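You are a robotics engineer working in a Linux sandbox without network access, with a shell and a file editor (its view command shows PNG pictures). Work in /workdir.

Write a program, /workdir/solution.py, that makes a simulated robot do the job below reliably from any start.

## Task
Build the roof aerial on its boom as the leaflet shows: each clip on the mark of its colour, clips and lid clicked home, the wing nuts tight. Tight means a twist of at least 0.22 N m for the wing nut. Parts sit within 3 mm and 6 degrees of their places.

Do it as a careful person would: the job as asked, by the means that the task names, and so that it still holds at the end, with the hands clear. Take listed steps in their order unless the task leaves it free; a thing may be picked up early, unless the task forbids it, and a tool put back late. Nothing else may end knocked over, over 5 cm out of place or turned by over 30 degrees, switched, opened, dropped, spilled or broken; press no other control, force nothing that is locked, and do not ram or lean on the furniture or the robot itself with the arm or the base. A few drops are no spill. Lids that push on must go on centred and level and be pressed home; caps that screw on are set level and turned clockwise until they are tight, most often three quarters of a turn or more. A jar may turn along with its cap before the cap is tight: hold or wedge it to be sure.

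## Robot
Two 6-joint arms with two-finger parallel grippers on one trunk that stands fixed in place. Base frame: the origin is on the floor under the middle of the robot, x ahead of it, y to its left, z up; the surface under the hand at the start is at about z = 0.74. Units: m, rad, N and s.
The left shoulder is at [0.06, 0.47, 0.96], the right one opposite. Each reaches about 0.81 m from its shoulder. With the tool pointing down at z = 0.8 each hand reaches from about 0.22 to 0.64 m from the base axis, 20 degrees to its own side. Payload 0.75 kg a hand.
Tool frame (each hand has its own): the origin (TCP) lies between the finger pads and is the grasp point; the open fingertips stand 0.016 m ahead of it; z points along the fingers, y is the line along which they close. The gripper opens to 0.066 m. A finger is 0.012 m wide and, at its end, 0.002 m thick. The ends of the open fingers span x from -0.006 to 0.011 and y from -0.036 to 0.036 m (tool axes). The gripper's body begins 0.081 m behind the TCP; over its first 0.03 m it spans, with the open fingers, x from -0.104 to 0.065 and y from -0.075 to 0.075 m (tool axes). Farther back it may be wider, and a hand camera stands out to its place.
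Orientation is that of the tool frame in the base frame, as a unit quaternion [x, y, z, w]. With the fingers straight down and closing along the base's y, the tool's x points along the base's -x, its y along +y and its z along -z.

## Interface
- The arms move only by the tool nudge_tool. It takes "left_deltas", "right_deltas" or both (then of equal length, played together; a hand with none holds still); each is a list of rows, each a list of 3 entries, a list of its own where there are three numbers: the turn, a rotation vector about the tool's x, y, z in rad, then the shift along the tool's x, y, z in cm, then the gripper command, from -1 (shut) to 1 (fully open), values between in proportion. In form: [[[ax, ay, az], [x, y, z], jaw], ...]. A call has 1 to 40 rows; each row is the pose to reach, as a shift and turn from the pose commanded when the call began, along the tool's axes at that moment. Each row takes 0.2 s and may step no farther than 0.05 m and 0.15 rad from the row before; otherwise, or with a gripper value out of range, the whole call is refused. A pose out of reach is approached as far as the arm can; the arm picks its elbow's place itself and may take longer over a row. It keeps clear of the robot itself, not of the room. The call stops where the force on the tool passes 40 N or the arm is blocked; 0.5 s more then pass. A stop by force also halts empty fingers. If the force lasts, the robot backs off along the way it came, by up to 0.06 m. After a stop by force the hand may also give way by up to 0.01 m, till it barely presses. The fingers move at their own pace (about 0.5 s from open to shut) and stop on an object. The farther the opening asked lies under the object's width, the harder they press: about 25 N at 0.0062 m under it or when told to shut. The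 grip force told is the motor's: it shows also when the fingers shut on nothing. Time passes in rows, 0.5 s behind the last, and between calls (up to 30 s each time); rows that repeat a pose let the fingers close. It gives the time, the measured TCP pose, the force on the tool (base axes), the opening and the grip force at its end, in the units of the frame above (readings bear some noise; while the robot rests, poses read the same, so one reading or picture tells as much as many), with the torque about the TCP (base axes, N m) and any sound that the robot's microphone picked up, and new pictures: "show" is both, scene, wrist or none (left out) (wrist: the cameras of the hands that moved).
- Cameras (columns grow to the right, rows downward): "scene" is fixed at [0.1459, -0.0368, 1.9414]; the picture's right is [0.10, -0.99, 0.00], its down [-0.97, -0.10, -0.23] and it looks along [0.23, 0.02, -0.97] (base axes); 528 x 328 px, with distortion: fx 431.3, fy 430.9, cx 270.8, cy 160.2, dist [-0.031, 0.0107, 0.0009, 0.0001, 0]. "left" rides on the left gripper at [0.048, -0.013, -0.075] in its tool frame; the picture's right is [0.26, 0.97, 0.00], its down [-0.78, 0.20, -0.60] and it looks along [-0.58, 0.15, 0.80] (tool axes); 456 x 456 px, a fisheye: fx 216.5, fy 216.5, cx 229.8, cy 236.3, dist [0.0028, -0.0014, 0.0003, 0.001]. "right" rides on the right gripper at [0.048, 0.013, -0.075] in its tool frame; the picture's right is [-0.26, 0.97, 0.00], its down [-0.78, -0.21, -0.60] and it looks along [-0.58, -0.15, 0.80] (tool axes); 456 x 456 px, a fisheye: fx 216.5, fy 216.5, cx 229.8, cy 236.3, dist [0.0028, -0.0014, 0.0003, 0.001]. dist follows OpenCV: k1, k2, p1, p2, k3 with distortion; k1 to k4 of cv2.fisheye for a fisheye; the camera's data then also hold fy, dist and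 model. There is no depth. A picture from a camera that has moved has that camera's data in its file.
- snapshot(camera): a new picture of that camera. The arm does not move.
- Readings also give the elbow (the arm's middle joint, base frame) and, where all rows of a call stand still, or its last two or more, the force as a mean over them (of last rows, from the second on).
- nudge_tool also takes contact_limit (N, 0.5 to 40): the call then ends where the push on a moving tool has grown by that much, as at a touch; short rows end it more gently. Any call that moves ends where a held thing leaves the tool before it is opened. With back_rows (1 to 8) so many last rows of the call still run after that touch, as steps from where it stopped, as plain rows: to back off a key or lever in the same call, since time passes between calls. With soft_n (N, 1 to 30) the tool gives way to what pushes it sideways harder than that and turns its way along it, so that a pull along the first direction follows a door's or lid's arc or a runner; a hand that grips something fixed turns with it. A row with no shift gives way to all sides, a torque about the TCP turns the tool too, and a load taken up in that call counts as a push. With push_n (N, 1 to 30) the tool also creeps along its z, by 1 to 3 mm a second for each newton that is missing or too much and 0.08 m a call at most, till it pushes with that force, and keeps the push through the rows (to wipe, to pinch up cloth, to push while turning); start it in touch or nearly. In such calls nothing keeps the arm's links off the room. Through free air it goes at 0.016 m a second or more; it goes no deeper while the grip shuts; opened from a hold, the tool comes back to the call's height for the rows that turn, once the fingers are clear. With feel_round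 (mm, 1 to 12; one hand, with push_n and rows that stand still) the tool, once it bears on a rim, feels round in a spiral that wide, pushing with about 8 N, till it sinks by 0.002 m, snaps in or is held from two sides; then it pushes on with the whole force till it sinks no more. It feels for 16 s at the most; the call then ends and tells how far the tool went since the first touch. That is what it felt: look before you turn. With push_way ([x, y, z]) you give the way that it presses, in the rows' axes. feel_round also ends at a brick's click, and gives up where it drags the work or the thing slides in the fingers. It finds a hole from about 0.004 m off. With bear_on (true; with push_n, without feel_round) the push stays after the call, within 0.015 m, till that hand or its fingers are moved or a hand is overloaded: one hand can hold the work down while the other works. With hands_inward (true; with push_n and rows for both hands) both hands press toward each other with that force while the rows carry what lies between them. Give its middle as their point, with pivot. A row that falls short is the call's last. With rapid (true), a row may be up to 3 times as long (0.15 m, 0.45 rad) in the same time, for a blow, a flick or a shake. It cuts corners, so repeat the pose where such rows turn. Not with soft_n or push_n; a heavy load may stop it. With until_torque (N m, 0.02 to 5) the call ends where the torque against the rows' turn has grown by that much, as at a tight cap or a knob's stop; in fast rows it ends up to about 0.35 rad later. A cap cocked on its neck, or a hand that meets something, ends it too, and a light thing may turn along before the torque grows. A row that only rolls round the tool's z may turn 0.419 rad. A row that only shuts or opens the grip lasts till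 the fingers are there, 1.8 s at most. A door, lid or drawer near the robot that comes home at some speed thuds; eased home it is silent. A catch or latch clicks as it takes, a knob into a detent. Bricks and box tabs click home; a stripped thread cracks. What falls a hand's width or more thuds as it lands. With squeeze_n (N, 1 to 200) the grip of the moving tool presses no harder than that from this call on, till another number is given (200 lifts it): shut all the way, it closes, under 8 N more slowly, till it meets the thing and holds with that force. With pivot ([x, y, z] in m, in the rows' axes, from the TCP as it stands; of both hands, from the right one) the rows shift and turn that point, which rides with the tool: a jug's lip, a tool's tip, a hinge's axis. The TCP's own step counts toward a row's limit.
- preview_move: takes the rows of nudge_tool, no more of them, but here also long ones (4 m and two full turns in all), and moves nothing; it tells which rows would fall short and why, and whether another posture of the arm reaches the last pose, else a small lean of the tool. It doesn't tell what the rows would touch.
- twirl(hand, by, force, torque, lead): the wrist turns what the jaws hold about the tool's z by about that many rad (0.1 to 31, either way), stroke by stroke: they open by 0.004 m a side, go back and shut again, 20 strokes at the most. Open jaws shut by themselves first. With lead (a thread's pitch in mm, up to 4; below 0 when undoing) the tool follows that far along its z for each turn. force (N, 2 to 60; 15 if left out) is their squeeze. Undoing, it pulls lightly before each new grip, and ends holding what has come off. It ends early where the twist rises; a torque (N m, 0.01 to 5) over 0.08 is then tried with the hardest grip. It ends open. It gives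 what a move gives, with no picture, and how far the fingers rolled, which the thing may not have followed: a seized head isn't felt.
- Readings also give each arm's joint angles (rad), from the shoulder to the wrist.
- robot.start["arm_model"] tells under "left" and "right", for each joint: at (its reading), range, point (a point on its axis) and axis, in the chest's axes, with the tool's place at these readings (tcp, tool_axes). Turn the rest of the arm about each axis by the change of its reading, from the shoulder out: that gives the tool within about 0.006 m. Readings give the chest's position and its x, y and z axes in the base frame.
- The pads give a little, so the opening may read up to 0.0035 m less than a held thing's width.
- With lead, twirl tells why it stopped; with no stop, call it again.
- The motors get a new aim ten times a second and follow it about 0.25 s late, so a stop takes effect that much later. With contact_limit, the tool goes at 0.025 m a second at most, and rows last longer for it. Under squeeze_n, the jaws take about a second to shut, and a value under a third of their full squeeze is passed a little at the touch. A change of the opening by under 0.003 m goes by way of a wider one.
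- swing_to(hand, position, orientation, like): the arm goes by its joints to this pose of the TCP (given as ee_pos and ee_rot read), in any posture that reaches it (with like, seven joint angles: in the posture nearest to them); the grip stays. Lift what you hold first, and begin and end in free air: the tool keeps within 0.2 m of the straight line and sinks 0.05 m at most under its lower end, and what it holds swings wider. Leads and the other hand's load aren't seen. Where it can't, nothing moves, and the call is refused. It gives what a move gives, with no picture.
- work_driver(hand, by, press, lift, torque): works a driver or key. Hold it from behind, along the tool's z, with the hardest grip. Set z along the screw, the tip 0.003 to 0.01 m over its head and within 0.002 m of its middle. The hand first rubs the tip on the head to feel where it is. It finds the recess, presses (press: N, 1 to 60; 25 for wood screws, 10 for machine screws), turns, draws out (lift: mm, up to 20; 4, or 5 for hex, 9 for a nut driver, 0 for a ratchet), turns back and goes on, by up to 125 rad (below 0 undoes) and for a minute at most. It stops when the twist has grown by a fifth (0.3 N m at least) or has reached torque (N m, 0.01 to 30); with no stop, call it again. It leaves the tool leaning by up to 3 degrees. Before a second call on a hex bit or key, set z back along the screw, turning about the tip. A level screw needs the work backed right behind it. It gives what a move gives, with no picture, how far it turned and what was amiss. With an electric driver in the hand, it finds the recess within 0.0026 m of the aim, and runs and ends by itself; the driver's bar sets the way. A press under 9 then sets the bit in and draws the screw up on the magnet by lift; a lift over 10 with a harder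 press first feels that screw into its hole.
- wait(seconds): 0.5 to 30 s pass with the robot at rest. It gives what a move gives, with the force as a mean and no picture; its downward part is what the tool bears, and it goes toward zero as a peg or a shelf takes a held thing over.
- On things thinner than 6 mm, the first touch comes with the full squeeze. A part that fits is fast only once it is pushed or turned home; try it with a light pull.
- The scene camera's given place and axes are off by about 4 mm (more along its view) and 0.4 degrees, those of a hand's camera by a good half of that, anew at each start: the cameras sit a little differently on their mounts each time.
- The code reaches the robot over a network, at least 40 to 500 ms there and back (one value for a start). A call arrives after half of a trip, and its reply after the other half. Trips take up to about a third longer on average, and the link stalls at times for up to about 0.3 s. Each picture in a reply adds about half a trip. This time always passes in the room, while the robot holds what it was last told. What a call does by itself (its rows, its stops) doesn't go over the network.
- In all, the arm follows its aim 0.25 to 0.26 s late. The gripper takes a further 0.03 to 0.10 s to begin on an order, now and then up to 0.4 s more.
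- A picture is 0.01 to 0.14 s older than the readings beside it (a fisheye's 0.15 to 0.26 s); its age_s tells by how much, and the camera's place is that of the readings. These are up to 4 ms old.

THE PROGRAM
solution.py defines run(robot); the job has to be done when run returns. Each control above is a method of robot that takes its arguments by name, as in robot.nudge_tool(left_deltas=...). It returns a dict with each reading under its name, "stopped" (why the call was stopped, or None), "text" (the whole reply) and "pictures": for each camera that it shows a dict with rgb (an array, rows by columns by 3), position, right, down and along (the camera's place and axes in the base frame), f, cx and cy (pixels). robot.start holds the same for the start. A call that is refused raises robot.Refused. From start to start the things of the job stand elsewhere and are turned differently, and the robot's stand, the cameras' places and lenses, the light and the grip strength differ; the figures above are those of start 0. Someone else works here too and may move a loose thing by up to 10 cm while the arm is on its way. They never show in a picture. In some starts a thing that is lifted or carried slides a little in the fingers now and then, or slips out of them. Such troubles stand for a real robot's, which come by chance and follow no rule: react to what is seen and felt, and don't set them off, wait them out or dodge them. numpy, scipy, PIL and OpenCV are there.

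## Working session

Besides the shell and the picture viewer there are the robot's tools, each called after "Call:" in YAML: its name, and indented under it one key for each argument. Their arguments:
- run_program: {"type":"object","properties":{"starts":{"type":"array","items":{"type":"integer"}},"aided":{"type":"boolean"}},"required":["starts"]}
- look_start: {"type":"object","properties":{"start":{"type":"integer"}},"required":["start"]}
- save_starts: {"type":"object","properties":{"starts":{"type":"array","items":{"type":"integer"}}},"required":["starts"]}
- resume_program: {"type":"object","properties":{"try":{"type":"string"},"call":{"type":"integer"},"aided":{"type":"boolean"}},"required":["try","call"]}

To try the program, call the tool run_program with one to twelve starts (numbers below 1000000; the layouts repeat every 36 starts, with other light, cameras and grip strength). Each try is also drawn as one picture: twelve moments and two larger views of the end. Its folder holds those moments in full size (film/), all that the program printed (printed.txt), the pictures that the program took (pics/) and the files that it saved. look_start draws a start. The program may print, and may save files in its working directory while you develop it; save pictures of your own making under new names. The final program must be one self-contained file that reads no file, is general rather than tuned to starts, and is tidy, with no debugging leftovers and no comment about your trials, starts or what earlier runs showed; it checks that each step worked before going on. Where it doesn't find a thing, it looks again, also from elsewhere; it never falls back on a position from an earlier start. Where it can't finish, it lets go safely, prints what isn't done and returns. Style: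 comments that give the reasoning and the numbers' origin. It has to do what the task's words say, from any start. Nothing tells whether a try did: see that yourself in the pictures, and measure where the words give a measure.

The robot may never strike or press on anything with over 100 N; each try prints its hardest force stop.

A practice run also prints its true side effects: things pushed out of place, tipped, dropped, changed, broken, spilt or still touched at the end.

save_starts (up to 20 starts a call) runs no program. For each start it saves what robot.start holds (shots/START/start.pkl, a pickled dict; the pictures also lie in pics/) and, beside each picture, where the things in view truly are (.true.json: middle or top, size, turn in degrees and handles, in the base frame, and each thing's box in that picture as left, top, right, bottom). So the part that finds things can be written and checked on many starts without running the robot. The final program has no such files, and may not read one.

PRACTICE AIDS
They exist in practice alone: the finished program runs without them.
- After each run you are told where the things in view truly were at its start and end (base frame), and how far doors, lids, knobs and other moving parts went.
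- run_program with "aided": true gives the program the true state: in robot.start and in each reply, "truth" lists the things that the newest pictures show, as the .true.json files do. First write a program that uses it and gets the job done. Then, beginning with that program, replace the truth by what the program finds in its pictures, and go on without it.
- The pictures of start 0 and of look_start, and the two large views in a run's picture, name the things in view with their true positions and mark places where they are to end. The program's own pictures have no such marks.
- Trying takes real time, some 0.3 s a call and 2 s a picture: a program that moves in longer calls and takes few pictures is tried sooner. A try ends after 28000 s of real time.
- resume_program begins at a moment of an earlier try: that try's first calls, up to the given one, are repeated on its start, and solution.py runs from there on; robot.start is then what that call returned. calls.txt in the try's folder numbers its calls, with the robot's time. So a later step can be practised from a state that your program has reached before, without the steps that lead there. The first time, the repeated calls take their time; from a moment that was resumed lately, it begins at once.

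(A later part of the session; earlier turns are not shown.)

```bash
cd /workdir && cat src/20_pictures.py src/30_belief.py
```

```text
# ---------------------------------------------------------------- pictures
# A pixel's tone is (brightness, red against blue, green against both), in logarithms and
# counted from the table's tone, which takes out the light and the camera's colour cast.
# Each paint has its middle tone and its spread, sampled under many lights.

PAINTS = {
    'table': ((-0.1, 0.02, 0), (0.9, 0.17, 0.07)),
    'red': ((-0.3, 0.62, -0.43), (1.5, 0.55, 0.22)),
    'orange': ((0, 0.92, 0.07), (1.3, 0.52, 0.17)),
    'yellow': ((0.1, 0.80, 0.46), (1.3, 0.75, 0.26)),
    'green': ((-0.3, -0.58, 0.56), (1.4, 0.45, 0.30)),
    'blue': ((-0.3, -1.35, -0.09), (1.4, 0.55, 0.22)),
    'purple': ((-0.1, -0.70, -0.49), (1.4, 0.42, 0.27)),
    'white': ((0.6, -0.38, 0.01), (0.65, 0.20, 0.10)),
    'alloy': ((0.75, -0.50, 0), (0.65, 0.25, 0.10)),
    'chrome': ((0.6, -0.45, 0), (0.7, 0.25, 0.10)),
    'grey': ((0.3, -0.48, 0), (0.5, 0.20, 0.10)),
    'steel': ((0.2, -0.42, 0), (0.7, 0.25, 0.10)),
    'black': ((-0.8, -0.42, -0.01), (0.85, 0.27, 0.12)),
    'board': ((-0.5, -0.60, 0.36), (1.0, 0.35, 0.22)),
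    'brass': ((0.15, 0.10, 0.21), (0.8, 0.42, 0.11)),
}
MIRRORS = ('alloy', 'brass')
WOOD_HUE = (0.51, 0.01)
IMAGE_CIRCLE = 230
FIT_FLOOR = doubt(0.3, 0.15)
EDGE_ERROR = 0.3 * MM


def sample(image, pixels, how=cv2.INTER_LINEAR):
    return cv2.remap(image, pixels.astype(np.float32), None, how)


def cast(scene, rays):
    """Range, paint and normal of what camera rays hit among (shape, pose) pairs."""
    ranges = np.full(len(rays), np.inf)
    paints = np.full(len(rays), '', 'U8')
    normals = np.zeros((len(rays), 3))
    for shape, place in scene:
        chosen, reach, paint, normal = shape.cast(inv(place)[:3, 3], rays @ place[:3, :3])
        nearer = reach < ranges[chosen]
        chosen = chosen[nearer]
        ranges[chosen], paints[chosen] = reach[nearer], paint[nearer]
        normals[chosen] = normal[nearer] @ place[:3, :3].T
    return ranges, paints, normals


class View:
    """One picture of a hand's fisheye camera, with the readings that go with it."""

    def __init__(self, arm, picture):
        self.arm, self.angles, self.opening = arm, arm.angles, arm.opening
        self.focal = np.float32([picture['f'], picture['fy']])
        self.centre = np.float32([picture['cx'], picture['cy']])
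        self.bulge = np.float32([*picture['dist'][::-1], 1])
        self.rgb = cv2.GaussianBlur(picture['rgb'].astype(np.float32), (0, 0), 0.6)
        self.fingers = Shape(finger_solids(self.opening, FINGER_COVER, 'finger'))
        red, green, blue = cv2.split(np.log(self.rgb + 8))
        self.raw = cv2.merge([(red + green + blue) / 3, red - blue, green - (red + blue) / 2])
        arm.wood_hues.append(self.middle_tone(WOOD_HUE, (0.22, 0.12))[1:])

    def middle_tone(self, hue, spread):
        alike = (abs(self.raw[..., 1:] - hue) < spread).all(2)
        return np.median(self.raw[alike | ~alike.any()], axis=0)

    def tones(self):
        # The hue is pooled over the camera's pictures, as a tan wall may fill a single one.
        hue = np.median(self.arm.wood_hues, axis=0)
        return self.raw - np.r_[self.middle_tone(hue, (0.1, 0.04))[0], hue]

    def unhidden(self):
        """1 for the pixels that look past the fingers, else 0; cast at every fourth."""
        rows, columns = np.mgrid[2:self.rgb.shape[0]:4, 2:self.rgb.shape[1]:4]
        pixels = np.c_[columns.ravel(), rows.ravel()]
        ranges, _, _ = cast([(self.fingers, inv(self.arm.camera.local))], self.rays(pixels))
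        free = np.float32(np.isinf(ranges) & self.shows(pixels)).reshape(rows.shape)
        return cv2.resize(cv2.erode(free, None), self.rgb.shape[1::-1])

    def project(self, points):
        x, y, z = np.moveaxis(points, -1, 0)
        radius = np.hypot(x, y) + 1e-12
        angle = np.arctan2(radius, z)
        scale = angle * np.polyval(self.bulge, angle * angle) / radius
        return points[..., :2] * scale[..., None] * self.focal + self.centre

    def rays(self, pixels):
        flat = (pixels - self.centre) / self.focal
        angle = radius = norm(flat, axis=1) + 1e-12
        for _ in range(3):
            angle = radius / np.polyval(self.bulge, angle * angle)
        return np.c_[flat * (np.sin(angle) / radius)[:, None], np.cos(angle)]

    def shows(self, pixels):
        inside = ((pixels > 4) & (pixels < np.array(self.rgb.shape[1::-1]) - 5)).all(-1)
        return inside & (norm(pixels - self.centre, axis=-1) < IMAGE_CIRCLE)

    def likeness(self, paint):
        """From 0 to 1 for each pixel: how much it looks like the paint."""
        middle, spread = np.float32(PAINTS[paint])
        return 1 / (1 + (((self.tones - middle) / spread) ** 2 @ np.ones(3, np.float32)) ** 2)


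class Outline:
    """Points on those edges of a shape that a view should show, with the paint each side."""

    def __init__(self, view, shape, place, others):
        self.view = view
        points, steps, sharp = shape.edges(inv(place)[:3, 3])
        pixels = view.project(apply(place, points))
        along = view.project(apply(place, points + steps)) - pixels
        length = norm(along, axis=1) + 1e-9
        # A point every 2.5 pixels: nearer ones would only repeat each other.
        kept = (np.diff(np.cumsum(np.r_[0, length]) // 2.5) > 0) & view.shows(pixels)
        points, pixels, sharp = points[kept], pixels[kept], sharp[kept]
        across = (along / length[:, None])[kept, ::-1] * (1, -1)
        seen = apply(place, points)
        depth = norm(seen, axis=1)
        rays = np.vstack([seen / depth[:, None], view.rays(pixels - across),
                          view.rays(pixels + across)])
        ranges, paints, normals = cast([(shape, place)] + others, rays)
        ranges, paints = ranges.reshape(3, -1), paints.reshape(3, -1)[1:]
        normals = normals.reshape(3, -1, 3)[1:]
        hidden = ((ranges[0] < depth - 0.4 * MM) | (ranges.min(0) < depth - 6 * MM)
                  | (paints == 'finger').any(0))
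        # The cradle looks like the table, and so do the metal flanks that mirror it.
        paints[(paints == 'wood') | np.isin(paints, MIRRORS) & (normals @ place[:3, 2] < 0.3)] = ''
        creased = (normals.prod(0).sum(1) < 0.9) & ~np.isin(paints[0], ('', 'chrome'))
        kept = ~hidden & ((paints[0] != paints[1]) | creased)
        self.points, self.across, self.paints = points[kept], across[kept], paints[:, kept]
        # How wide a polished rod looks depends on the light, so its flanks count little.
        self.worth = np.where((self.paints == 'chrome').any(0) & ~sharp[kept], 0.08, 1)

    def pixels(self, place):
        return self.view.project(apply(place, self.points))

    def flow(self, place):
        """How each point moves in the picture for each component of a step of the shape."""
        moved = [self.pixels(nudged(place, 1e-6 * unit)) for unit in np.eye(6)]
        return np.stack(moved - self.pixels(place), -1) * 1e6

    def contrast(self, pixels, blur):
        """For each row of pixel places: how well the paints change there as drawn."""
        score, total = np.zeros(len(pixels)), 1e-9
        paints = sorted(PAINTS.keys() & set(self.paints.ravel()))
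        for paint, worth in itertools.product(paints, np.unique(self.worth)):
            side = (self.paints[1] == paint) * 1 - (self.paints[0] == paint)
            chosen = np.flatnonzero(side * (self.worth == worth))
            if len(chosen):
                # By the root of their number, so that small marks count beside long edges.
                weight = np.sqrt(worth * len(chosen))
                chosen = chosen[::len(chosen) // 100 + 1]
                image = cv2.GaussianBlur(self.view.likeness(paint), (0, 0), 0.7 * blur)
                inward = (self.across * side[:, None])[chosen] * (blur + 0.5)
                score += weight * (sample(image, pixels[:, chosen] + inward)
                                   - sample(image, pixels[:, chosen] - inward)).mean(1)
                total += weight
        return score / total

    def gaps(self, place, spread):
        """How far across each point the likeliest edge lies, and how strong that is."""
        offsets = np.arange(-np.ceil(2 * spread) - 1, np.ceil(2 * spread) + 1.1, 0.5)
        line = self.pixels(place)[:, None] + self.across[:, None] * offsets[:, None]
        along = self.across[:, None, ::-1] * (1, -1)
        profile = sum(sample(self.view.rgb, line + k * along, cv2.INTER_CUBIC) for k in (-1, 0, 1))
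        slope = norm(profile[:, 2:] - profile[:, :-2], axis=2) / 3
        before, here, after, offsets = slope[:, :-2], slope[:, 1:-1], slope[:, 2:], offsets[2:-2]
        peaks = np.where((here >= before) & (here >= after), here, 0)
        best = (np.minimum(peaks, 30) * np.exp(-0.5 * (offsets / spread) ** 2)).argmax(1)
        rows = np.arange(len(best))
        before, here, after = before[rows, best], peaks[rows, best], after[rows, best]
        summit = np.clip((before - after) / np.minimum(before - 2 * here + after, -1e-6), -1, 1)
        return offsets[best] + 0.25 * summit, here


def match_paints(outline, place, covariance):
    """Searches the likely poses, from coarse to fine, for the one whose paints fit best."""
    chance = np.random.default_rng(0)
    flow, stiffness = outline.flow(place), inv(covariance)
    best, spread = np.zeros(6), covariance
    for _ in range(6):
        sway = np.sqrt(np.einsum('nij,jk,nik->n', flow, spread, flow).mean())
        if sway < 1:
            break
        steps = best + chance.normal(size=(int(np.clip(200 * sway, 500, 5000)), 6)) @ (
            np.linalg.cholesky(spread).T)
        steps[0] = best
        turns = Rotation.from_rotvec(steps[:, 3:]).as_matrix()
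        points = outline.points @ turns.transpose(0, 2, 1) + steps[:, None, :3]
        score = outline.contrast(outline.view.project(apply(place, points)),
                                 np.clip(sway / 4, 1, 4))
        score *= np.exp(-0.01 * ((steps @ stiffness) * steps).sum(1))
        leaders = steps[np.argsort(-score)[:20]]
        best = leaders[0]
        spread = (leaders - best).T @ (leaders - best) / 40 + 0.02 * spread
    return nudged(place, best)


class Fit:
    """A shape's pose in the camera's frame, fitted to a view from an uncertain guess."""

    def __init__(self, view, shape, guess, covariance, others):
        self.support = self.contrast = 0
        outline = Outline(view, shape, guess, others)
        if len(outline.points) < 15:
            return
        place = match_paints(outline, guess, covariance)
        outline = Outline(view, shape, place, others)
        if len(outline.points) < 12:
            return
        stiffness = inv(covariance)
        for spread in (2, 1.5, 1, 1):
            gaps, strength = outline.gaps(place, spread)
            slopes = np.einsum('ni,nij->nj', outline.across, outline.flow(place))
            step = step_between(guess, place)
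            wanted = gaps + slopes @ step
            for _ in range(4):
                # Faint edges count less, and those far from the others' verdict hardly at all.
                weight = (np.minimum(strength / 12, 1) / (1 + (gaps / spread) ** 2) / spread) ** 2
                weight *= outline.worth
                self.information = slopes.T @ (slopes * weight[:, None])
                self.pull = slopes.T @ (weight * wanted)
                step = np.linalg.solve(self.information + stiffness, self.pull)
                gaps = wanted - slopes @ step
            place = nudged(guess, step)
        # The drawings are good to about 0.5 mm, which is over a pixel from close by.
        slack = max(1, 0.5 * MM * view.focal[0] / norm(place[:3, 3]))
        self.support = np.average((abs(gaps) < slack) & (strength > 5), weights=outline.worth)
        self.contrast = outline.contrast(outline.pixels(place)[None], 1)[0]
        self.outline, self.place, self.step = outline, place, step

    @property
    def floor(self):
        """The covariance that is left however sharp the edges are.

        Glare and blur make a shape look a little larger or smaller, and so nearer or farther.
        """
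        points, worth = self.outline.points, self.outline.worth
        sight = np.average(points, 0, worth) - inv(self.place)[:3, 3]
        size = np.sqrt(np.cov(points.T, aweights=worth).trace())
        in_depth = np.r_[sight * EDGE_ERROR / size, 0, 0, 0]
        return np.diag(FIT_FLOOR ** 2) + np.outer(in_depth, in_depth)

    @property
    def score(self):
        return self.support + self.contrast

    @property
    def good(self):
        return self.support > 0.5 and self.contrast > 0.1 and self.score > 0.8


# ---------------------------------------------------------------- what is believed

class Belief:
    """A Kalman filter over the errors of both arms and the poses of all things."""

    def __init__(self):
        self.values, self.covariance = np.zeros(0), np.zeros((0, 0))

    def add(self, deviations):
        count = len(deviations)
        slot = slice(len(self.values), len(self.values) + count)
        self.values = np.pad(self.values, (0, count))
        self.covariance = np.pad(self.covariance, (0, count))
        self.fade(slot, deviations)
        return slot

    def fade(self, slot, deviations, kept=0.0):
        """Forgets what was learnt about some values, all of it or all but a share."""
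        self.values[slot] *= kept
        self.covariance[slot] *= kept
        self.covariance[:, slot] *= kept
        self.loosen(slot, np.sqrt(1 - kept ** 2) * np.array(deviations))

    def loosen(self, slot, deviations):
        self.covariance[slot, slot] += np.diag(np.square(deviations))

    def spread(self, slopes):
        return slopes @ self.covariance @ slopes.T

    def learn(self, slopes, fit):
        spread = self.spread(slopes) + fit.floor
        gain = self.covariance @ slopes.T @ inv(np.eye(6) + fit.information @ spread)
        self.values += gain @ fit.pull
        self.covariance -= gain @ fit.information @ (slopes @ self.covariance)
        self.covariance = (self.covariance + self.covariance.T) / 2


class Frame:
    """An uncertain pose that rides on another frame, on a hand or on the room (None)."""

    def __init__(self, belief):
        self.belief, self.slot = belief, belief.add(np.zeros(6))
        self.carrier, self.anchor = None, np.eye(4)

    def put(self, carrier, anchor, deviations):
        self.carrier, self.anchor = carrier, anchor
        self.belief.fade(self.slot, deviations)

    def loosen(self, deviations):
        self.belief.loosen(self.slot, deviations)

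    @property
    def local(self):
        return nudged(self.anchor, self.belief.values[self.slot])

    @property
    def pose(self):
        return self.carrier.pose @ self.local if self.carrier else self.local

    def slopes(self):
        """How the pose moves in the base frame with each value of the belief."""
        slopes = self.carrier.slopes() if self.carrier else np.zeros((6, len(self.belief.values)))
        slopes[:, self.slot] += adjoint(self.pose)
        return slopes


class TrueHand:
    """Where a hand truly is, given its joint readings and what is known of their errors."""

    # In rad for each joint, from pictures of known things: a fixed offset, bending under
    # the arm's weight, a rest that changes with the posture, and the encoders' steps.
    OFFSET = (0.015, 0.015, 0.015, 0.04, 0.04, 0.04)
    BENDING = (0, 0.01, 0.01, 0, 0.01, 0)
    WANDER = (0.001, 0.001, 0.0015, 0.003, 0.003, 0.003)
    ROUNDING = (0.0006,) * 6

    def __init__(self, belief, name, angles):
        self.belief, self.name, self.angles = belief, name, angles
        self.offset, self.bending = belief.add(self.OFFSET), belief.add(self.BENDING)
        self.wander, self.rounding = belief.add(self.WANDER), belief.add(self.ROUNDING)
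        self.mount = Frame(belief)
        self.mount.put(None, pose(shoulder(name)), doubt(4, 0.3))

    def read(self, angles):
        travel = norm(angles - self.angles)
        if travel > 0:
            self.belief.fade(self.wander, self.WANDER, kept=np.exp(-travel / 0.8))
            self.belief.fade(self.rounding, self.ROUNDING)
        self.angles = angles

    def errors(self, angles):
        values = self.belief.values
        return (values[self.offset] + values[self.bending] * joint_loads(angles)
                + values[self.wander] + values[self.rounding])

    @property
    def stand(self):
        return self.mount.pose @ inv(self.mount.anchor)

    def pose_at(self, angles):
        return self.stand @ tool_pose(self.name, angles + self.errors(angles))

    @property
    def pose(self):
        return self.pose_at(self.angles)

    def rough_angles(self, targets):
        return joint_angles(self.name, inv(self.stand) @ targets) - self.belief.values[self.offset]

    def angles_for(self, target):
        """The readings at which the hand truly has the target pose."""
        true = joint_angles(self.name, inv(self.stand) @ target)
        return true - self.errors(true - self.errors(true))

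    def slopes(self):
        slopes = self.mount.slopes()
        twists = joint_twists(self.name, self.angles + self.errors(self.angles))
        slopes[:, self.offset] = slopes[:, self.wander] = slopes[:, self.rounding] = twists
        slopes[:, self.bending] = twists * joint_loads(self.angles)
        return slopes
```

```bash
cd /workdir && cat src/50_room.py src/55_parts.py
```

```text
# ---------------------------------------------------------------- the table and its things

CELL = 2 * MM
GRID = np.moveaxis(np.mgrid[0.15:0.95:CELL, -0.85:0.95:CELL], 0, -1)
UPRIGHT = np.eye(4)
PROPPED_UP = doubt(3, 8)
TRUNK_FRONT, TRUNK_HEIGHT = 0.195, 0.17


def cells(points):
    """Index into maps of the table; points beyond it get its border."""
    index = np.rint((points[..., :2] - GRID[0, 0]) / CELL).astype(int)
    return tuple(np.moveaxis(np.clip(index, 0, np.array(GRID.shape[:2]) - 1), -1, 0))


def widened(image, by):
    size = 2 * round(by / CELL) + 1
    return cv2.dilate(np.float32(image), cv2.getStructuringElement(cv2.MORPH_ELLIPSE, (size, size)))


class Thing(Frame):
    def __init__(self, belief, name, solids):
        super().__init__(belief)
        self.name, self.shape = name, Shape(solids)
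        self.found = False
        sides = [pose(turn=np.radians(turn)) for turn in
                 ((0, 0, 0), (180, 0, 0), (90, 0, 0), (-90, 0, 0), (0, 90, 0), (0, -90, 0))]
        self.skin = np.vstack([apply(inv(side), self.top_view(side)[0]) for side in sides])

    def top_view(self, lean):
        """Points 1.3 mm apart on its upper side when it lies so, and their paints."""
        corners = apply(lean, self.shape.starts)
        low, high, eye = corners.min(0) + 0.1 * MM, corners.max(0), np.array([0, 0, 50])
        rays = np.mgrid[low[0]:high[0]:1.3 * MM, low[1]:high[1]:1.3 * MM, 0:1].reshape(3, -1).T
        rays -= eye
        ranges, paints, _ = cast([(self.shape, pose(-eye) @ lean)], rays)
        hit = np.isfinite(ranges)
        return eye + rays[hit] * ranges[hit, None], paints[hit]


def stencils(top, paints):
    """A mask for each paint of a top view, and one for the ring of table around it."""
    half = int(norm(top[:, :2], axis=1).max() / CELL) + 8
    index = np.rint(top[:, :2] / CELL).astype(int) + half
    masks = {paint: np.zeros((2 * half + 1,) * 2, np.float32) for paint in set(paints)}
    for paint, mask in masks.items():
        mask[tuple(index[paints == paint].T)] = 1
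    whole = sum(masks.values()) > 0
    masks['table'] = widened(whole, 12 * MM) - widened(whole, 6 * MM)
    return {paint: mask / mask.sum() for paint, mask in masks.items()}


def camera_pose(view):
    return view.arm.hand.pose_at(view.angles) @ view.arm.camera.local


def sightings(view, points):
    """The pixels of a map of points, and their worth: slanting looks smear and hide things."""
    camera = np.float32(camera_pose(view))
    rays = np.float32(points) - camera[:3, 3]
    pixels = view.project(rays @ camera[:3, :3])
    steepness = rays[..., 2] ** 2 / (rays ** 2 @ np.ones(3, np.float32))
    return pixels, sample(view.unhidden, pixels) * steepness ** 6


def best_views(views, place):
    return sorted(views, key=lambda view: -sightings(view, [[place[:3, 3]]])[1].item())


def plan_view(views, paint, height, ground=GRID):
    """How much the level at this height looks like the paint, seen from above."""
    total, weights = np.zeros(ground.shape[:2], np.float32), 1e-3
    level = np.insert(ground, 2, TABLE + height, -1)
    for view in views:
        pixels, weight = sightings(view, level)
        total, weights = total + weight * sample(view.likeness(paint), pixels), weights + weight
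    return total / weights


class Room:
    """The things on the table, as far as the pictures have shown them."""

    def __init__(self, belief, parts):
        self.belief, self.parts = belief, parts
        self.boom = Thing(belief, 'boom', boom_solids() + cradle_solids())
        self.bench = np.zeros(GRID.shape[:2], bool)
        self.standing = np.zeros(GRID.shape[:2], np.float32)
        self.overhanging = np.float32(GRID[..., 0] < TRUNK_FRONT) * TRUNK_HEIGHT

    def things(self, but=None):
        return [thing for thing in [self.boom] + self.parts if thing.found and thing is not but]

    def taken(self, margin, but=None):
        """A map of the cells that the known things cover."""
        covered = np.zeros(GRID.shape[:2])
        for thing in self.things(but):
            covered[cells(apply(thing.pose, thing.skin))] = 1
        return widened(covered, margin) > 0

    def fit(self, view, thing, moved_by=0):
        """Fits a thing to a view, and gives how the fit hangs on the belief."""
        camera = view.arm.camera
        view.arm.hand.read(view.angles)
        seen_from = inv(camera.pose)
        slopes = adjoint(inv(thing.pose)) @ (thing.slopes() - camera.slopes())
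        others = [(other.shape, seen_from @ other.pose) for other in self.things(but=thing)]
        others.append((view.fingers, inv(camera.local)))
        # It searches wider than the filter believes, lest one bad fit lock out good ones.
        spread = 2 * self.belief.spread(slopes) + np.diag((2 * FIT_FLOOR) ** 2 + moved_by ** 2)
        return Fit(view, thing.shape, seen_from @ thing.pose, spread, others), slopes

    def observe(self, view, things, leeways=()):
        """Learns from where a view shows these things, and gives their fits."""
        fits = {}
        for thing in things:
            fits[thing], slopes = self.fit(view, thing)
            moved_by = np.zeros(6)
            for leeway in leeways:
                # A thing is taken to have moved only if that explains the picture clearly better.
                wider, _ = self.fit(view, thing, leeway)
                if wider.good and wider.score > (fits[thing].score + 0.1) * fits[thing].good:
                    fits[thing], moved_by = wider, leeway
            if fits[thing].good:
                thing.loosen(moved_by)
                self.belief.learn(slopes, fits[thing])
        view.arm.hand.read(view.arm.angles)
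        return fits

    def observe_fingers(self, arm, views):
        """The fingers' outline tells how the camera truly sits on the hand."""
        slopes = adjoint(inv(arm.hand.pose)) @ (arm.hand.slopes() - arm.camera.slopes())

        def fit_fingers(view):
            ends = Shape(finger_solids(view.opening, FINGER_ENDS, 'black'))
            roots = Shape(finger_solids(view.opening, FINGER_COVER[1:], 'finger'))
            guess = inv(arm.camera.local)
            return Fit(view, ends, guess, 2 * self.belief.spread(slopes), [(roots, guess)])

        # The clearest view goes first, as it narrows the search in the others.
        own = [view for view in views if view.arm is arm]
        for view in sorted(own, key=lambda view: -fit_fingers(view).support)[:4]:
            if (fit := fit_fingers(view)).good:
                self.belief.learn(slopes, fit)

    def likely_places(self, thing, views, leans, count, ground=GRID, slack=0):
        """Scores and poses on the table whose top view looks like the thing, the best first."""
        free = np.float32(~self.taken(4 * MM, but=thing)[cells(ground)])
        best, chosen, tried = np.zeros(free.shape), np.zeros(free.shape, int), []
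        for lean in leans:
            top, paints = thing.top_view(lean)
            plans = {paint: plan_view(views, paint, top[paints == paint, 2].mean(), ground)
                     for paint in PAINTS.keys() & set(paints)}
            plans = {paint: widened(free * plan, slack) for paint, plan in plans.items()}
            table = np.maximum(plan_view(views, 'table', top[:, 2].mean(), ground), 1 - free)
            # An upright part looks the same after half a turn.
            circle = 180 if abs(lean[2, 2]) > 0.99 and thing is not self.boom else 360
            for turn in map(about_z, np.arange(0, circle, 5) * DEGREE):
                masks = stencils(apply(turn, top), paints)
                shares = [np.maximum(cv2.filter2D(plan, -1, masks[paint] - masks['table']), 0.02)
                          for paint, plan in plans.items()]
                score = np.prod(shares, axis=0) ** (1 / len(shares))
                score *= cv2.filter2D(table, -1, masks['table'])
                chosen[score > best] = len(tried)
                tried.append(turn @ lean)
                best = np.maximum(best, score)
        places = []
        while best.max() > 0.04 and len(places) < count:
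            cell = np.unravel_index(best.argmax(), best.shape)
            places.append((best[cell], pose((*ground[cell], TABLE)) @ tried[chosen[cell]]))
            best[norm(ground - ground[cell], axis=-1) < 0.025] = 0
        return places

    def find_boom(self, views):
        """Finds the boom in single views, for only through it do the views come to agree."""
        boom, middle = self.boom, GRID[50:300, 200:700]
        guesses = [guess for view in views if abs(camera_pose(view)[1, 3]) < 0.22
                   for guess in self.likely_places(boom, [view], [UPRIGHT], 1, middle, 8 * MM)]
        for _, place in sorted(guesses, key=lambda guess: -guess[0]):
            boom.put(None, place, doubt((20, 20, 0.1), (0.05, 0.05, 4)))
            nearest = sorted(views, key=lambda view: apart(camera_pose(view), place))
            boom.found = sum(self.observe(view, [boom])[boom].good for view in nearest) >= 4
            if boom.found:
                break
        return boom.found

    def find(self, part, views, guesses, leeways=()):
        """Takes the guess whose edges fit the views best, if two views bear it out."""
        def merit(place):
            part.lay(place)
            fits = [self.fit(view, part, sum(leeways))[0] for view in best_views(views, place)[:3]]
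            return sum(fit.score for fit in fits)

        part.found = False
        if guesses:
            place = max((place for _, place in guesses), key=merit)
            part.lay(place)
            part.found = sum(self.observe(view, [part], leeways)[part].good
                             for view in best_views(views, place)[:4]) >= 2
        for view in views:
            view.arm.hand.read(view.arm.angles)
        return part.found

    def chart(self, views):
        """Maps the heights of all that is neither bare table nor part of the kit."""
        kit = np.vstack([apply(thing.pose, thing.skin) for thing in self.things()])
        beyond = np.maximum(kit[:, :2].min(0) - GRID, GRID - kit[:, :2].max(0))
        # Floor and walls may look like the table, so only the kit's own span is trusted.
        self.bench = (beyond < 0).all(-1)
        covered = (plan_view(views, 'table', 0) < 0.45) & ~self.taken(8 * MM)
        covered &= GRID[..., 0] > kit[:, 0].min()
        _, regions = cv2.connectedComponents(np.uint8(widened(covered, 4 * MM) == 0))
        bare = widened(regions == np.bincount(regions[self.bench])[1:].argmax() + 1, 4 * MM)
        # What is under 5 cm wide is but the smear of a part.
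        covered = cv2.morphologyEx(1 - bare, cv2.MORPH_OPEN, np.ones((25, 25))) > 0
        # A leaflet hides all behind it; it leans back by 20 degrees and is 0.28 m high.
        leaflets = np.logical_and.accumulate(covered[::-1])[::-1]
        slopes = np.minimum(leaflets.cumsum(0) * CELL / np.tan(20 * DEGREE), 0.29)
        # The rest is taken as high as the label feeder, whose label juts 35 mm forward.
        boxes = 0.078 * (covered & ~leaflets)
        self.standing = np.float32(np.where(beyond[..., 1] > 0.13, 0.5, slopes + boxes))
        labels = widened(np.roll(boxes, -round(0.035 / CELL), 0), 4 * MM)
        self.overhanging = np.maximum(self.overhanging, labels)


# ---------------------------------------------------------------- grips and seats

# The hand's pose in the part's frame, the part's width there, the grip's cost (1 is as
# much as setting the part down once more), and whether it will do to seat the part.
Grip = collections.namedtuple('Grip', 'pose width cost firm')
FROM_ABOVE, ALL_ROUND, ASKEW = range(-50, 51, 10), range(-180, 180, 10), (-12, 12)
FINGER_ROOM = 8 * MM
BACKED = pose((0, 0, -20 * MM))


def grips(middles, turns, width, cost=0.0, rolls=(0,), pitches=FROM_ABOVE, pads=(2, 0, 10)):
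    """Grips (mm, degrees) that close along the turned y axis, leaning about x and y.

    The point between the pads, given in the tool's frame, goes to a middle on the part,
    or to its twin half a turn round.
    """
    middles = sorted({(s * x, s * y, z) for x, y, z in middles for s in SIDES})
    made = []
    for middle, turn, flip, roll, pitch in itertools.product(
            np.array(middles) * MM, *map(np.radians, (turns, (0, 180), rolls, pitches))):
        # The pads' lowest corner reaches equally far past the middle however they are pitched.
        rise = (6 * abs(np.cos(pitch)) + 7 * abs(np.sin(pitch)) - 6) * MM * np.sign(np.cos(pitch))
        hand = (pose(middle, (0, 0, turn + flip)) @ pose(turn=(roll, 0, 0))
                @ pose((0, 0, rise), (0, pitch, 0)) @ FINGERS_DOWN @ pose(np.multiply(pads, -MM)))
        made.append(Grip(hand, width * MM, cost + 1 + hand[2, 2], firm=not cost))
    return made


class Part(Thing):
    """A loose thing with its grips, and its seat on the boom.

    The seat is (y, z) in the boom's drawing; from the hover height over it (mm) the part
    just clears the boom and the studs.
    """

    def __init__(self, belief, name, solids, seat, hover, fixing, all_grips):
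        super().__init__(belief, name, solids)
        self.hover, self.fixing, self.fitted = hover * MM, fixing, False
        turns = np.arange(0, 360, 30 if fixing == 'thread' else 180) * DEGREE
        self.seats = np.array([pose(np.r_[0, seat] * MM, (0, 0, turn)) for turn in turns])
        self.middle = self.skin.mean(0) * (0, 0, 1)
        # Its skin thinned to the outermost point in every 5 mm, for the many checks of room.
        outermost = self.skin[np.argsort(-norm((self.skin - self.middle) / self.shape.high, 1, 1))]
        self.cloud = outermost[np.unique(outermost // (5 * MM), axis=0, return_index=True)[1]]
        self.grips = sorted(filter(self.admits, all_grips), key=lambda grip: grip.cost)

    def admits(self, grip):
        """Whether the part itself stays out of the wedges of the open fingers."""
        x, y, z = apply(inv(grip.pose), self.cloud).T
        back, out = 16 * MM - z, abs(y) - grip.width / 2
        in_finger = ((back > 0) & (abs(x - 3 * MM) < 5 * MM + 0.33 * back)
                     & (out > 1.5 * MM) & (out < FINGER_ROOM / 2 + 2 * MM + 0.42 * back))
        return not (in_finger | (back > 0.09)).any()

    def leaning(self, axis, degrees):
        """Its pose on the table when it leans so far about its x (0) or y (1) axis."""
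        turned = pose(turn=np.eye(3)[axis] * degrees * DEGREE) @ pose(-self.middle)
        return raised(turned, -apply(turned, self.shape.starts)[:, 2].min())

    def tips_to(self, axis, degrees):
        """The lean at which it comes to rest when let go at this one."""
        lowest = min((degrees, degrees - 5, degrees + 5),
                     key=lambda angle: apply(self.leaning(axis, angle), self.middle)[2])
        return degrees if lowest == degrees else self.tips_to(axis, lowest)

    def rests(self):
        """The ways it may lie after a fall; standing on end is too unlikely."""
        angles = {(axis, self.tips_to(axis, degrees))
                  for axis in (0, 1) for degrees in range(5, 180, 10)}
        rests = [self.leaning(*lean) for lean in sorted(angles) if lean not in ((1, 0), (1, 180))]
        return [rest for rest in rests if apply(rest, self.middle)[2] < 22 * MM]

    def leans(self):
        """Costs and poses in which to let it go, cheapest those that soonest get it upright."""
        leans = [(0, UPRIGHT)]
        for axis, side, degrees in itertools.product((0, 1), SIDES, range(10, 121, 10)):
            rest = self.tips_to(axis, degrees + 5)
            leans.append((rest / 30 + abs(degrees - rest) / 25, self.leaning(axis, side * degrees)))
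        return sorted(leans, key=lambda lean: lean[0])

    def slipping(self, millimetres, degrees):
        """Standard deviations for sliding and turning on the table, however it lies."""
        up = abs(self.pose[2, :3])
        return doubt(millimetres * (1.02 - up), degrees * (0.02 + up))

    def lay(self, place):
        self.put(None, place, np.zeros(6))
        self.loosen(self.slipping(4, 6))


def leaflet_steps(belief):
    """The parts, step by step; within a step the order is free.

    The grips that have a cost only serve to move a part, or to right one that has fallen.
    """
    part = functools.partial(Part, belief)
    by_legs = grips([(0, 0, 3), (0, 7, 3)], [90], 28.8, 0.6, pitches=ALL_ROUND)
    by_rod = grips([(23, 0, 20), (36, 0, 20), (55, 0, 20)], [0], 8, 0.5,
                   ALL_ROUND, range(-30, 31, 10), pads=(2, 0, 12.5))
    directors = [part(colour + ' director', director_solids(colour), (MARKS[colour], 36), 15,
                      'click', grips([(0, 0, 21)], [0], 16) + by_rod) for colour in COLOURS]
    dipole = part('dipole', dipole_solids(), (MARKS['black'], 36), 15, 'click',
                  grips([(0, 0, 26)], [0], 40) + by_legs
                  + grips([(0, 0, 29.5)], [90], 50, 0.2, pitches=ALL_ROUND))
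    lid = part('lid', lid_solids(), (MARKS['black'], 66), 9, 'click',
               grips([(0, 0, 13.5)], [0], 40) + grips([(0, 0, 13.5)], [90], 50)
               + grips([(0, 0, 22)], range(0, 180, 15), 9, 0.7)
               + grips([(15, 0, 10.5)], [0], 40, 0.8, pitches=ALL_ROUND)
               + grips([(0, 10, 10.5)], [90], 50, 0.8, pitches=ALL_ROUND))
    saddle = part('saddle', saddle_solids(), (222, 48), 30, None,
                  grips([(0, 0, 7.5)], [90], 32) + grips([(0, 30, 12)], [90], 32, 0.4)
                  + grips([(0, 46, 8)], [90], 32, 0.8, pitches=ALL_ROUND)
                  + grips([(10, 30, 8), (-10, 30, 8)], [90], 16, 0.8, rolls=(90, -90)))
    reflector = part('reflector', reflector_solids(), (122, 36), 21, None,
                     grips([(0, 0, 20.5)], [0], 26) + grips([(35, 0, 20.5)], [0], 26, 0.7) + by_legs
                     + grips([(30, 7, 19.5), (-30, 7, 19.5)], [0], 3, 0.8, rolls=(90, -90)))
    strap = part('strap', strap_solids(), (222, 64), 14, None,
                 grips([(0, 0, 11)], [90], 26) + grips([(0, 30, 6.2)], [90], 26, 1)
                 + grips([(0, 46, 1.5)], [90], 26, 1, pitches=ALL_ROUND)
                 + grips([(7, 0, 13.5)], [90], 3, 1, rolls=(90, -90)))
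    # Only a grip on the hub, in line with the wrist and between the wings, can screw a nut.
    on_nut = (grips([(0, 0, 9)], [90], 15, pitches=[0], pads=(0.5, 0, 10))
              + grips([(0, 0, 9)], [70, 90, 110], 15, 0.2)
              + grips([(0, 0, 10)], [70, 90, 110], 15, 1, ASKEW)
              + grips([(0, 0, 15), (3, 0, 14)], [0], 33, 0.3, pitches=ALL_ROUND))
    nuts = [part(f'wing nut {i}', nut_solids(), seat, 12, 'thread', on_nut)
            for i, seat in enumerate([(122, 57), (180, 67), (264, 67)], 1)]
    return [directors, [dipole], [lid], [saddle, reflector], [strap], nuts]
```

```bash
cd /workdir && cat src/60_plan.py; cat dev/mk.sh dev/logwrap.py dev/trace.py dev/ed.py dev/lg.py dev/s1.py
```

```text
# ---------------------------------------------------------------- room to move

# Joint limits (rad) a little inside the true ones, and off the stretched elbow and wrist.
LOWEST = np.array([-2.0, -1.0, 0.45, -2.4, 0.22, -2.9])
HIGHEST = np.array([2.0, 1.205, 2.6, 2.4, 2.0, 2.9])
EASE = np.array([0.1, 0.075, 0.25, 0.8, 0.2, 0.15])


def strain(angles):
    """0 for an easy posture, rising to 1 at a joint's limit, and infinite beyond."""
    slack = (np.minimum(angles - LOWEST, HIGHEST - angles) / EASE).min(-1)
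    return np.where(slack >= 0, np.maximum(1 - slack, 0) + 0.03 * abs(angles[..., 5]), np.inf)


def cage(solid, counts):
    """Points on the skin of a solid that is lofted between two rectangles."""
    low, high, _ = solid
    shares = np.mgrid[tuple(slice(0, 1, count * 1j) for count in counts)].reshape(3, -1).T
    u, v, w = shares[(shares % 1 == 0).any(1)].T[..., None]
    corners = low + w[..., None] * (high - low)
    return corners[:, 0] + u * (corners[:, 1] - corners[:, 0]) + v * (corners[:, 3] - corners[:, 0])


@functools.cache
def finger_points(opening):
    sections = (-3, 8.5, 0, 2, 16), (-26, 26, 5, 26, -42), (-21, 21, 5, 28, -76)
    return np.vstack([cage(solid, (4, 3, levels)) for solid, levels
                      in zip(finger_solids(opening, sections, 'finger'), (10, 3) * 2)])


# The fingers' rail, the brackets on both sides of it, and the wrist. They fill the spans
# that the task gives; their shape is as the other hand's camera shows it.
BODY_POINTS = np.vstack([cage(box(*span, 'body'), counts) for span, counts in (
    ((-22, 22, -75, 75, -115, -78), (3, 9, 3)), ((36, 65, -26, 26, -110, -76), (3, 4, 3)),
    ((-118, -36, -26, 26, -158, -99), (5, 4, 4)), ((-38, 38, -38, 38, -245, -140), (3, 3, 4)))])


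class Terrain:
    """Height maps of the table, with some things left out or as if they were fitted."""

    def __init__(self, room, without=(), fitted=()):
        kit = np.zeros_like(room.standing)
        placed = [(thing, thing.pose) for thing in room.things() if thing not in without]
        for thing, place in placed + [(part, room.boom.pose @ part.seats[0]) for part in fitted]:
            skin = apply(place, thing.skin)
            np.maximum.at(kit, cells(skin), np.float32(skin[:, 2] - TABLE))
        # A lying part can pass under the boom and under all that is fitted to it.
        self.low = np.maximum(room.standing, kit * (kit < 45 * MM))
        self.tall = np.max([room.standing, room.overhanging, kit], axis=0)
        self.roofs, self.bench = widened(self.tall * (self.tall > self.low), 4 * MM), room.bench
        self.padded = functools.cache(self.pad)

    def pad(self, margin):
        heights = widened(self.tall, margin)
        return np.where(heights > 0, heights + margin, max(margin - 6 * MM, 0))

    def covers(self, points):
        return (points[:, 2] - TABLE < self.roofs[cells(points)] - 25 * MM).any()

    def hits(self, poses, points, margin):
        """For each pose, whether any of the points that it carries is within the margin."""
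        moved = points @ poses[:, :3, :3].transpose(0, 2, 1) + poses[:, None, :3, 3]
        return (moved[..., 2] - TABLE < self.padded(margin)[cells(moved)]).any(1)

    def hits_hand(self, poses, opening, margin):
        # The body's points lie farther apart, so they get more margin.
        return (self.hits(poses, finger_points(round(opening, 3)), margin)
                | self.hits(poses, BODY_POINTS, min(4 * margin, margin + 8 * MM)))

    def route(self, arm, target):
        """Joint waypoints to a pose: up and back from both ends as far as needs be."""
        def toll(first, second):
            way = np.linspace(first, second, int(norm((first - second) * SWEEP) / 0.012) + 2)
            poses = np.array([arm.hand.pose_at(angles) for angles in way])
            # What slips out of the fingers should fall on the table, not beside it.
            cost = len(way) + 5 * bool(arm.held) * np.sum(~self.bench[cells(poses[:, :3, 3])])
            for margin, price in ((0, 1000), (4 * MM, 100), (16 * MM, 10)):
                hit = self.hits_hand(poses, max(arm.opening, arm.asked_opening), margin)
                if arm.held:
                    hit |= self.hits(poses @ arm.held.local, arm.held.cloud, margin)
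                cost += price * hit.sum()
            return cost

        def gates(end):
            place = arm.hand.pose_at(end)
            options = [arm.hand.angles_for(pose((-back, 0, up)) @ place)
                       for back in (0, 0.04, 0.1, 0.2) for up in (0, 0.03, 0.07, 0.12) if back or up]
            options += [end - (0, up, 0, 0, 0, 0) for up in (0.1, 0.2, 0.35)]
            return [(0, end)] + [(toll(end, gate), gate) for gate in options
                                 if np.isfinite(strain(gate))]

        goal = arm.hand.angles_for(target)
        if np.isnan(goal).any():
            raise Setback('out of reach')
        least, best = np.inf, None
        pairs = itertools.product(gates(arm.angles), gates(goal))
        for (leave, first), (enter, second) in sorted(pairs, key=lambda p: p[0][0] + p[1][0]):
            if leave + enter < least and (cost := leave + toll(first, second) + enter) < least:
                least, best = cost, [first, second, goal]
        return best


# About how far a radian of each joint sweeps the hand or what it holds.
SWEEP = np.array([0.6, 0.6, 0.4, 0.2, 0.2, 0.15])


# ---------------------------------------------------------------- planning a part's way

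Take = collections.namedtuple('Take', 'cost arm grip way_out')
Drop = collections.namedtuple('Drop', 'cost place seat')
NO_TAKE, NO_DROP = Take(np.inf, None, None, None), Drop(np.inf, None, None)


class Planner:
    """Chooses the hand and the grip for a part, and where that grip can bring it."""

    def __init__(self, room, arms, part, without=(), fitted=()):
        self.room, self.arms, self.part = room, arms, part
        self.terrain = Terrain(room, (part, *without), fitted)

    def effort(self, arm, grip, places):
        """The cost of holding the part at each of these places; infinite where it can't be."""
        poses = places @ grip.pose
        costs = np.maximum(*(strain(arm.hand.rough_angles(raised(poses, up))) for up in (0, 0.045)))
        for margin, price in ((0, np.inf), (2 * MM, 2), (6 * MM, 0.5)):
            left = np.flatnonzero(np.isfinite(costs))
            if len(left):
                hit = self.terrain.hits_hand(poses[left], grip.width + FINGER_ROOM, margin)
                costs[left[hit]] += price
        return costs

    def ways_out(self):
        """Paths that slide the part to where it can be lifted, the shortest first."""
        here, cloud = self.part.pose, self.part.cloud
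        if self.part.carrier or not self.terrain.covers(apply(here, cloud)):
            return [here[None]]
        middle, ways = pose(here[:3, 3]), []
        for turn, heading in itertools.product((0, 0.6, -0.6), np.arange(24) * np.pi / 12):
            for length in np.arange(0.02, 0.2, 0.01):
                step = np.array([length * np.cos(heading), length * np.sin(heading), 0, 0, 0, turn])
                end = nudged(middle, step * (1 - 6 * MM / length)) @ inv(middle) @ here
                if not self.terrain.covers(apply(end, cloud)):
                    way = np.array([raised(nudged(middle, share * step) @ inv(middle) @ here, 2 * MM)
                                    for share in np.linspace(0, 1, int(length / 0.008) + 2)])
                    swept = np.vstack([apply(place, cloud) for place in way[1:]])
                    if (swept[:, 2] - TABLE > self.terrain.low[cells(swept)]).all():
                        ways.append((length + 0.1 * abs(turn), np.concatenate([[here], way])))
                    break
        return [way for _, way in sorted(ways, key=lambda pair: pair[0])[:10]]

    def takes(self, grip):
        """How each hand can get the part free with this grip."""
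        from_above = (self.part.pose @ grip.pose)[2, 2] < -0.4
        for arm in self.arms:
            if from_above and np.isfinite(self.effort(arm, grip, self.part.pose[None])):
                ways = [Take(grip.cost + self.effort(arm, grip, way).max() + 0.08 * (len(way) - 1),
                             arm, grip, way[1:]) for way in self.ways_out]
                yield min(ways, key=lambda take: take.cost, default=NO_TAKE)

    def best_take(self, onward=lambda arm, grip: 0):
        best = NO_TAKE
        for grip in itertools.takewhile(lambda grip: grip.cost < best.cost, self.part.grips):
            for take in self.takes(grip):
                if take.cost < best.cost and (cost := take.cost + onward(take.arm, grip)) < best.cost:
                    best = take._replace(cost=cost)
        return best

    def to_seat(self, arm, grip):
        if not grip.firm:
            return NO_DROP
        places = self.room.boom.pose @ self.part.seats
        # A leaning hand sees less of the seat, and pushes less truly.
        costs = self.effort(arm, grip, places) + 6 * (1 + grip.pose[2, 2])
        return Drop(costs.min(), places[costs.argmin()], self.part.seats[costs.argmin()])

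    def spots(self):
        """Bare places for the part, and the cost from each to the seat in one or two grips."""
        free = self.room.bench & (widened(self.terrain.tall, 12 * MM) == 0)
        middles = GRID[::8, ::8][free[::8, ::8]]
        places = []
        for turn in np.arange(12) * np.pi / 12:
            shadow = apply(about_z(turn), self.part.cloud)[:, :2]
            places += [pose((x, y, TABLE), (0, 0, turn + flip)) for flip in (0, np.pi)
                       for x, y in middles[free[cells(middles[:, None] + shadow)].all(1)]]
        places = np.random.default_rng(0).permutation(places)[:600].reshape(-1, 4, 4)
        holds = [(arm, grip) for arm in self.arms for grip in self.part.grips if grip.cost < 0.5]
        costs = np.array([grip.cost + self.effort(arm, grip, places) for arm, grip in holds])
        seating = np.array([[self.to_seat(arm, grip).cost] for arm, grip in holds])
        relay = (costs + (costs + seating).min(0)).min(1, keepdims=True, initial=np.inf) + 1
        return places, (costs + np.minimum(seating, relay)).min(0)

    def to_table(self, arm, grip):
        """The best bare place, with the part as near to upright as the table lets the hand go."""
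        spots, onward = self.spots
        costs = 1 + onward + 0.3 * norm(spots[:, :2, 3] - self.part.pose[:2, 3], axis=1)
        hand = np.vstack([finger_points(round(grip.width + FINGER_ROOM, 3)), BODY_POINTS])
        for cost, lean in self.part.leans:
            fall = max(0.1 * MM - apply(lean @ grip.pose, hand)[:, 2].min(), 0)
            if fall < 5 * MM:
                places = spots @ raised(lean, fall)
                totals = cost + costs + fall / (5 * MM) + self.effort(arm, grip, places)
                if np.isfinite(totals).any():
                    return Drop(totals.min(), places[totals.argmin()], None)
        return NO_DROP

    def onward(self, arm, grip):
        """The seat if the grip serves well there, else the better of seat and table."""
        direct = self.to_seat(arm, grip)
        if direct.cost < 1:
            return direct
        return min(direct, self.to_table(arm, grip), key=lambda drop: drop.cost)


#!/bin/bash
# mk.sh [experiment]: dev build with logging
cd /workdir; cat src/[0-9]*.py $(for f in "$@"; do echo dev/$f.py; done) dev/logwrap.py > solution.py; python3 -c "import ast;ast.parse(open('solution.py').read())"


# ---- dev only
import pickle, time, traceback
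np.set_printoptions(suppress=True, precision=1, linewidth=200)
WALL = globals().get('WALL', 4200)
class Logged:
    def __init__(s, robot):
        s.r = robot; s.t0 = time.time(); s.start = robot.start; s.Refused = robot.Refused; s.log = [('start', {}, dict(robot.start))]; s.truth = list(robot.start.get('truth', []))
    def last(s, key): return next(o[key] for _, _, o in s.log[::-1] if key in o)
    def __getattr__(s, name):
        def f(**kw):
            if time.time() - s.t0 > WALL: raise TimeoutError
            o = getattr(s.r, name)(**kw); s.log.append((name, kw, dict(o, pictures={c: {k: v for k, v in p.items() if k != 'rgb'} for c, p in (o.get('pictures') or {}).items()})))
            if o.get('pictures'):
                for t in o.get('truth', []):
                    c = [k for k, x in enumerate(s.truth) if x['name'] == t['name']]
                    d = [norm(np.subtract(s.truth[k]['centre'], t['centre'])) for k in c]
                    if not c or t['name'] == 'wing nut' and len(c) < 3 and min(d) > .01: s.truth.append(t)
                    else: s.truth[c[int(np.argmin(d))]] = t
            return o
        return f
def true_pose(t): return pose((t['centre'][0], t['centre'][1], TABLE if 'boom' in t['name'] else t['centre'][2] - t['size'][2] / 2), (0, 0, np.radians(t['yaw'] + 90)))
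_run = run
def run(robot):
    global LOG
    LOG = Logged(robot); t0 = time.process_time(); w0 = time.time()
    try: _run(LOG)
    except Exception: print(traceback.format_exc()[-600:])
    finally:
        if type(robot).__name__ != 'Replay': pickle.dump(LOG.log, open('log.pkl', 'wb'))
        print('calls', len(LOG.log), 'pics', sum(len(o.get('pictures') or ()) for _, _, o in LOG.log), 'cpu %.0f' % (time.process_time() - t0), 'wall %.0f' % (time.time() - w0), 'MB', __import__('resource').getrusage(0).ru_maxrss // 1000)


# ---- dev only: trace
TR = []
def say(*a):
    if 'LOG' not in globals(): return
    TR.append('%d ' % (BASE + len(LOG.log) - 1) + ' '.join(str(x) for x in a))
    if type(LOG.r).__name__ == 'Replay': print(TR[-1])
    else: open('trace.txt', 'a').write(TR[-1] + '\n')
BASE = 0
def truly(job, th):
    if 'LOG' not in globals(): return
    T = LOG.log[-1][2].get('truth') or []
    c = apply(th.pose, (th.shape.low + th.shape.high) / 2)
    t = min((t for t in T if t['name'].endswith(th.name.rstrip(' 123'))), key=lambda t: norm(t['centre'] - c), default=None)
    b = next((t for t in LOG.truth if 'boom' in t['name']), None)
    if not t or not b: return ''
    e = apply(inv(job.room.boom.pose), c); r = apply(inv(true_pose(b)), np.array(t['centre']))
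    return 'true %s %s/%s err %s %.0f/%.0f' % ((r * 1e3).round(), t['yaw'], t['tilt'], (e - r) * 1e3, (np.arctan2(th.pose[1, 0], th.pose[0, 0]) / DEGREE - t['yaw']) % 180 - 90, np.arccos(min(1, th.pose[2, 2])) / DEGREE)
def wrap(cls, name, before=None, after=None):
    f = getattr(cls, name)
    def g(*a, **k):
        if before: before(*a, **k)
        try: r = f(*a, **k)
        except (Setback, DeadEnd) as e:
            if name in ('move', 'build'): say('!!!', name, e)
            raise
        if after: after(r, *a, **k)
        return r
    setattr(cls, name, g)
FITS = {}
def save(j, *a):
    if type(LOG.r).__name__ == 'Replay': return
    def plain(f): return dict(carrier=f.carrier and ('boom' if f.carrier is j.room.boom else 'hand'), anchor=f.anchor, found=f.found, fitted=getattr(f, 'fitted', 0))
    pickle.dump(dict(values=j.room.belief.values, cov=j.room.belief.covariance, things=[plain(t) for t in [j.room.boom] + j.room.parts], arm=j.arms.index(j.arm),
        maps=zlib.compress(pickle.dumps((j.room.bench, j.room.standing, j.room.overhanging))), arms=[({k: getattr(a, k) for k in ('angles', 'ways', 'asked_opening', 'opening', 'wood_hues')}, a.camera.anchor) for a in j.arms]), open('state%d.pk' % (BASE + len(LOG.log) - 1), 'wb'))
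def load(j, S):
    j.room.belief.values, j.room.belief.covariance = S['values'], S['cov']; j.arm = j.arms[S['arm']]
    j.room.bench, j.room.standing, j.room.overhanging = pickle.loads(zlib.decompress(S['maps']))
    for t, d in zip([j.room.boom] + j.room.parts, S['things']): t.__dict__.update(d); t.carrier = d['carrier'] and j.room.boom
    for a, (d, c) in zip(j.arms, S['arms']): a.__dict__.update(d); a.camera.anchor = c; a.hand.angles = a.angles
import zlib
wrap(Room, "observe", after=lambda r, *a, **k: FITS.update(r))
wrap(Room, 'find', after=lambda r, room, th, v, *x: (not r or len(v) < 16) and say('find', th.name, r, len(v), th.pose[:3, 3] * 1e3, 'tilt %.0f' % np.degrees(np.arccos(min(1, th.pose[2, 2])))))
wrap(Job, 'seek', before=lambda j, p: say('seek', p.name), after=lambda r, j, p: say('  sought', truly(j, p)))
wrap(Job, 'free_hand', before=lambda j: say('free_hand', j.arm.held and j.arm.held.name))
wrap(Arm, 'roll', after=lambda r, a, ang, *x, **k: ang > 0 and say('  roll %.2f w%.1f at %.2f tz %.2f Fz %.0f z %.1f' % (ang, a.opening * 1e3, a.rolled, a.torque[2], a.force[2], a.hand.pose[2, 3] * 1e3)))
wrap(Job, 'next_move', before=save)
wrap(Job, 'build')
wrap(Job, 'move', before=lambda j, p, t, c: say('== t%.0f' % LOG.last('clock'), p.name, t.arm.name, 'tilt %.0f w%.0f firm %d slide %d cost %.1f' % (np.degrees(np.arccos(-t.grip.pose[2, 2])), t.grip.width * 1e3, t.grip.firm, len(t.way_out), t.cost), 'seat' if c.seat is not None else 'table %s lean %.0f' % (c.place[:2, 3] * 1e3, np.degrees(np.arccos(min(1, c.place[2, 2]))))))
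wrap(Job, 'look', after=lambda r, j, p, d: say('  look' if r else '  BADLOOK', 'held' if j.arm.held else 'free', 'w%.1f' % (j.arm.opening * 1e3), 'boom %.2f part %.2f %.2f' % (FITS[j.room.boom].support, FITS[p].support, FITS[p].contrast), truly(j, p), 'off %s' % (np.array(j.off_seat(p)) / (MM, MM, DEGREE)) if j.off_seat(p)[0] < .02 else ''))
wrap(Job, 'press', after=lambda r, j, p: say('  press', r, 'click', j.arm.clicked, 'Fz', [o[j.arm.name + '_contact_force'][2] for n, k, o in LOG.log[-6:] if n == 'nudge_tool'], np.array(j.off_seat(p)) / (MM, MM, DEGREE)))
wrap(Job, 'screw', after=lambda r, j, p: say('  tight', [o[j.arm.name + '_torque'][2] for n, k, o in LOG.log[-8:]]))
wrap(Arm, 'play', after=lambda r, a, *x, **k: (r or LOG.log[-1][2].get('heard')) and say('  *', LOG.log[-1][2].get('heard'), (r or '')[:80]))
def sub(f,*pairs):
    f='/workdir/'+f;s=open(f).read()
    for a,b in pairs:
        assert s.count(a)==1,(f,a,s.count(a));s=s.replace(a,b)
    open(f,'w').write(s)
def between(f,a,b,new):
    f='/workdir/'+f;s=open(f).read();i=s.index(a);j=s.index(b,i) if b else len(s);open(f,'w').write(s[:i]+new+s[j:])
from slim import *
import numpy as np,sys
np.set_printoptions(suppress=True,precision=1,linewidth=200)
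L=slim(sys.argv[1].replace('_','_start'))
for i in range(int(sys.argv[2]),int(sys.argv[3])+1):
    n,k,o=L[i]
    if n=='snapshot': print(i,'snap');continue
    h='left' if 'left_deltas' in k else 'right';R=k[h+'_deltas']
    print(i,len(R),'rz%.2f'%R[-1][0][2],np.array(R[-1][1])*10,'j%.0f'%((R[-1][2]+1)*33),'->',np.array(o[h+'_ee_pos'])*1e3,'q6 %.2f w%.1f'%(o[h+'_joint angles'][6],o[h+'_grip_width']*1e3),np.round(o[h+'_contact_force']).astype(int),o[h+'_torque'],o.get('heard') or '',(o['stopped'] or '')[11:18])
import re,sys,glob
for f in sorted(glob.glob('/workdir/runs/%s*/trace.txt'%sys.argv[1])):
    print(f.split('/')[3]);cur=None;out=[];last=''
    for l in open(f):
        m=re.match(r'(\d+) == t\d+ (.*) (left|right) tilt (\d+).*(seat|table)',l)
        if m: out.append([m[1],m[2][:3]+m[2][-1]*m[2][-1].isdigit()+':'+m[3][0].upper()+m[4]+('>' if m[5]=='table' else '')])
        m=re.search(r'true \[(.*?)\] (\S+)/(\d+)',l)
        if m: last='(%s;%s)'%(','.join(x.rstrip('.') for x in m[1].split()),m[3])
        m=re.search(r'press (\w+) click (\w+)',l)
        if m: out[-1].append(('+' if m[2]=='True' else 'o') if m[1]=='True' else last)
        if '!!!' in l and out: out[-1].append('!')
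    print('  '+' '.join(('@'+o[0]+' ' if len(o)>3 else '')+''.join(o[1:]) for o in out[:int(sys.argv[2]) if len(sys.argv)>2 else 30]))
```

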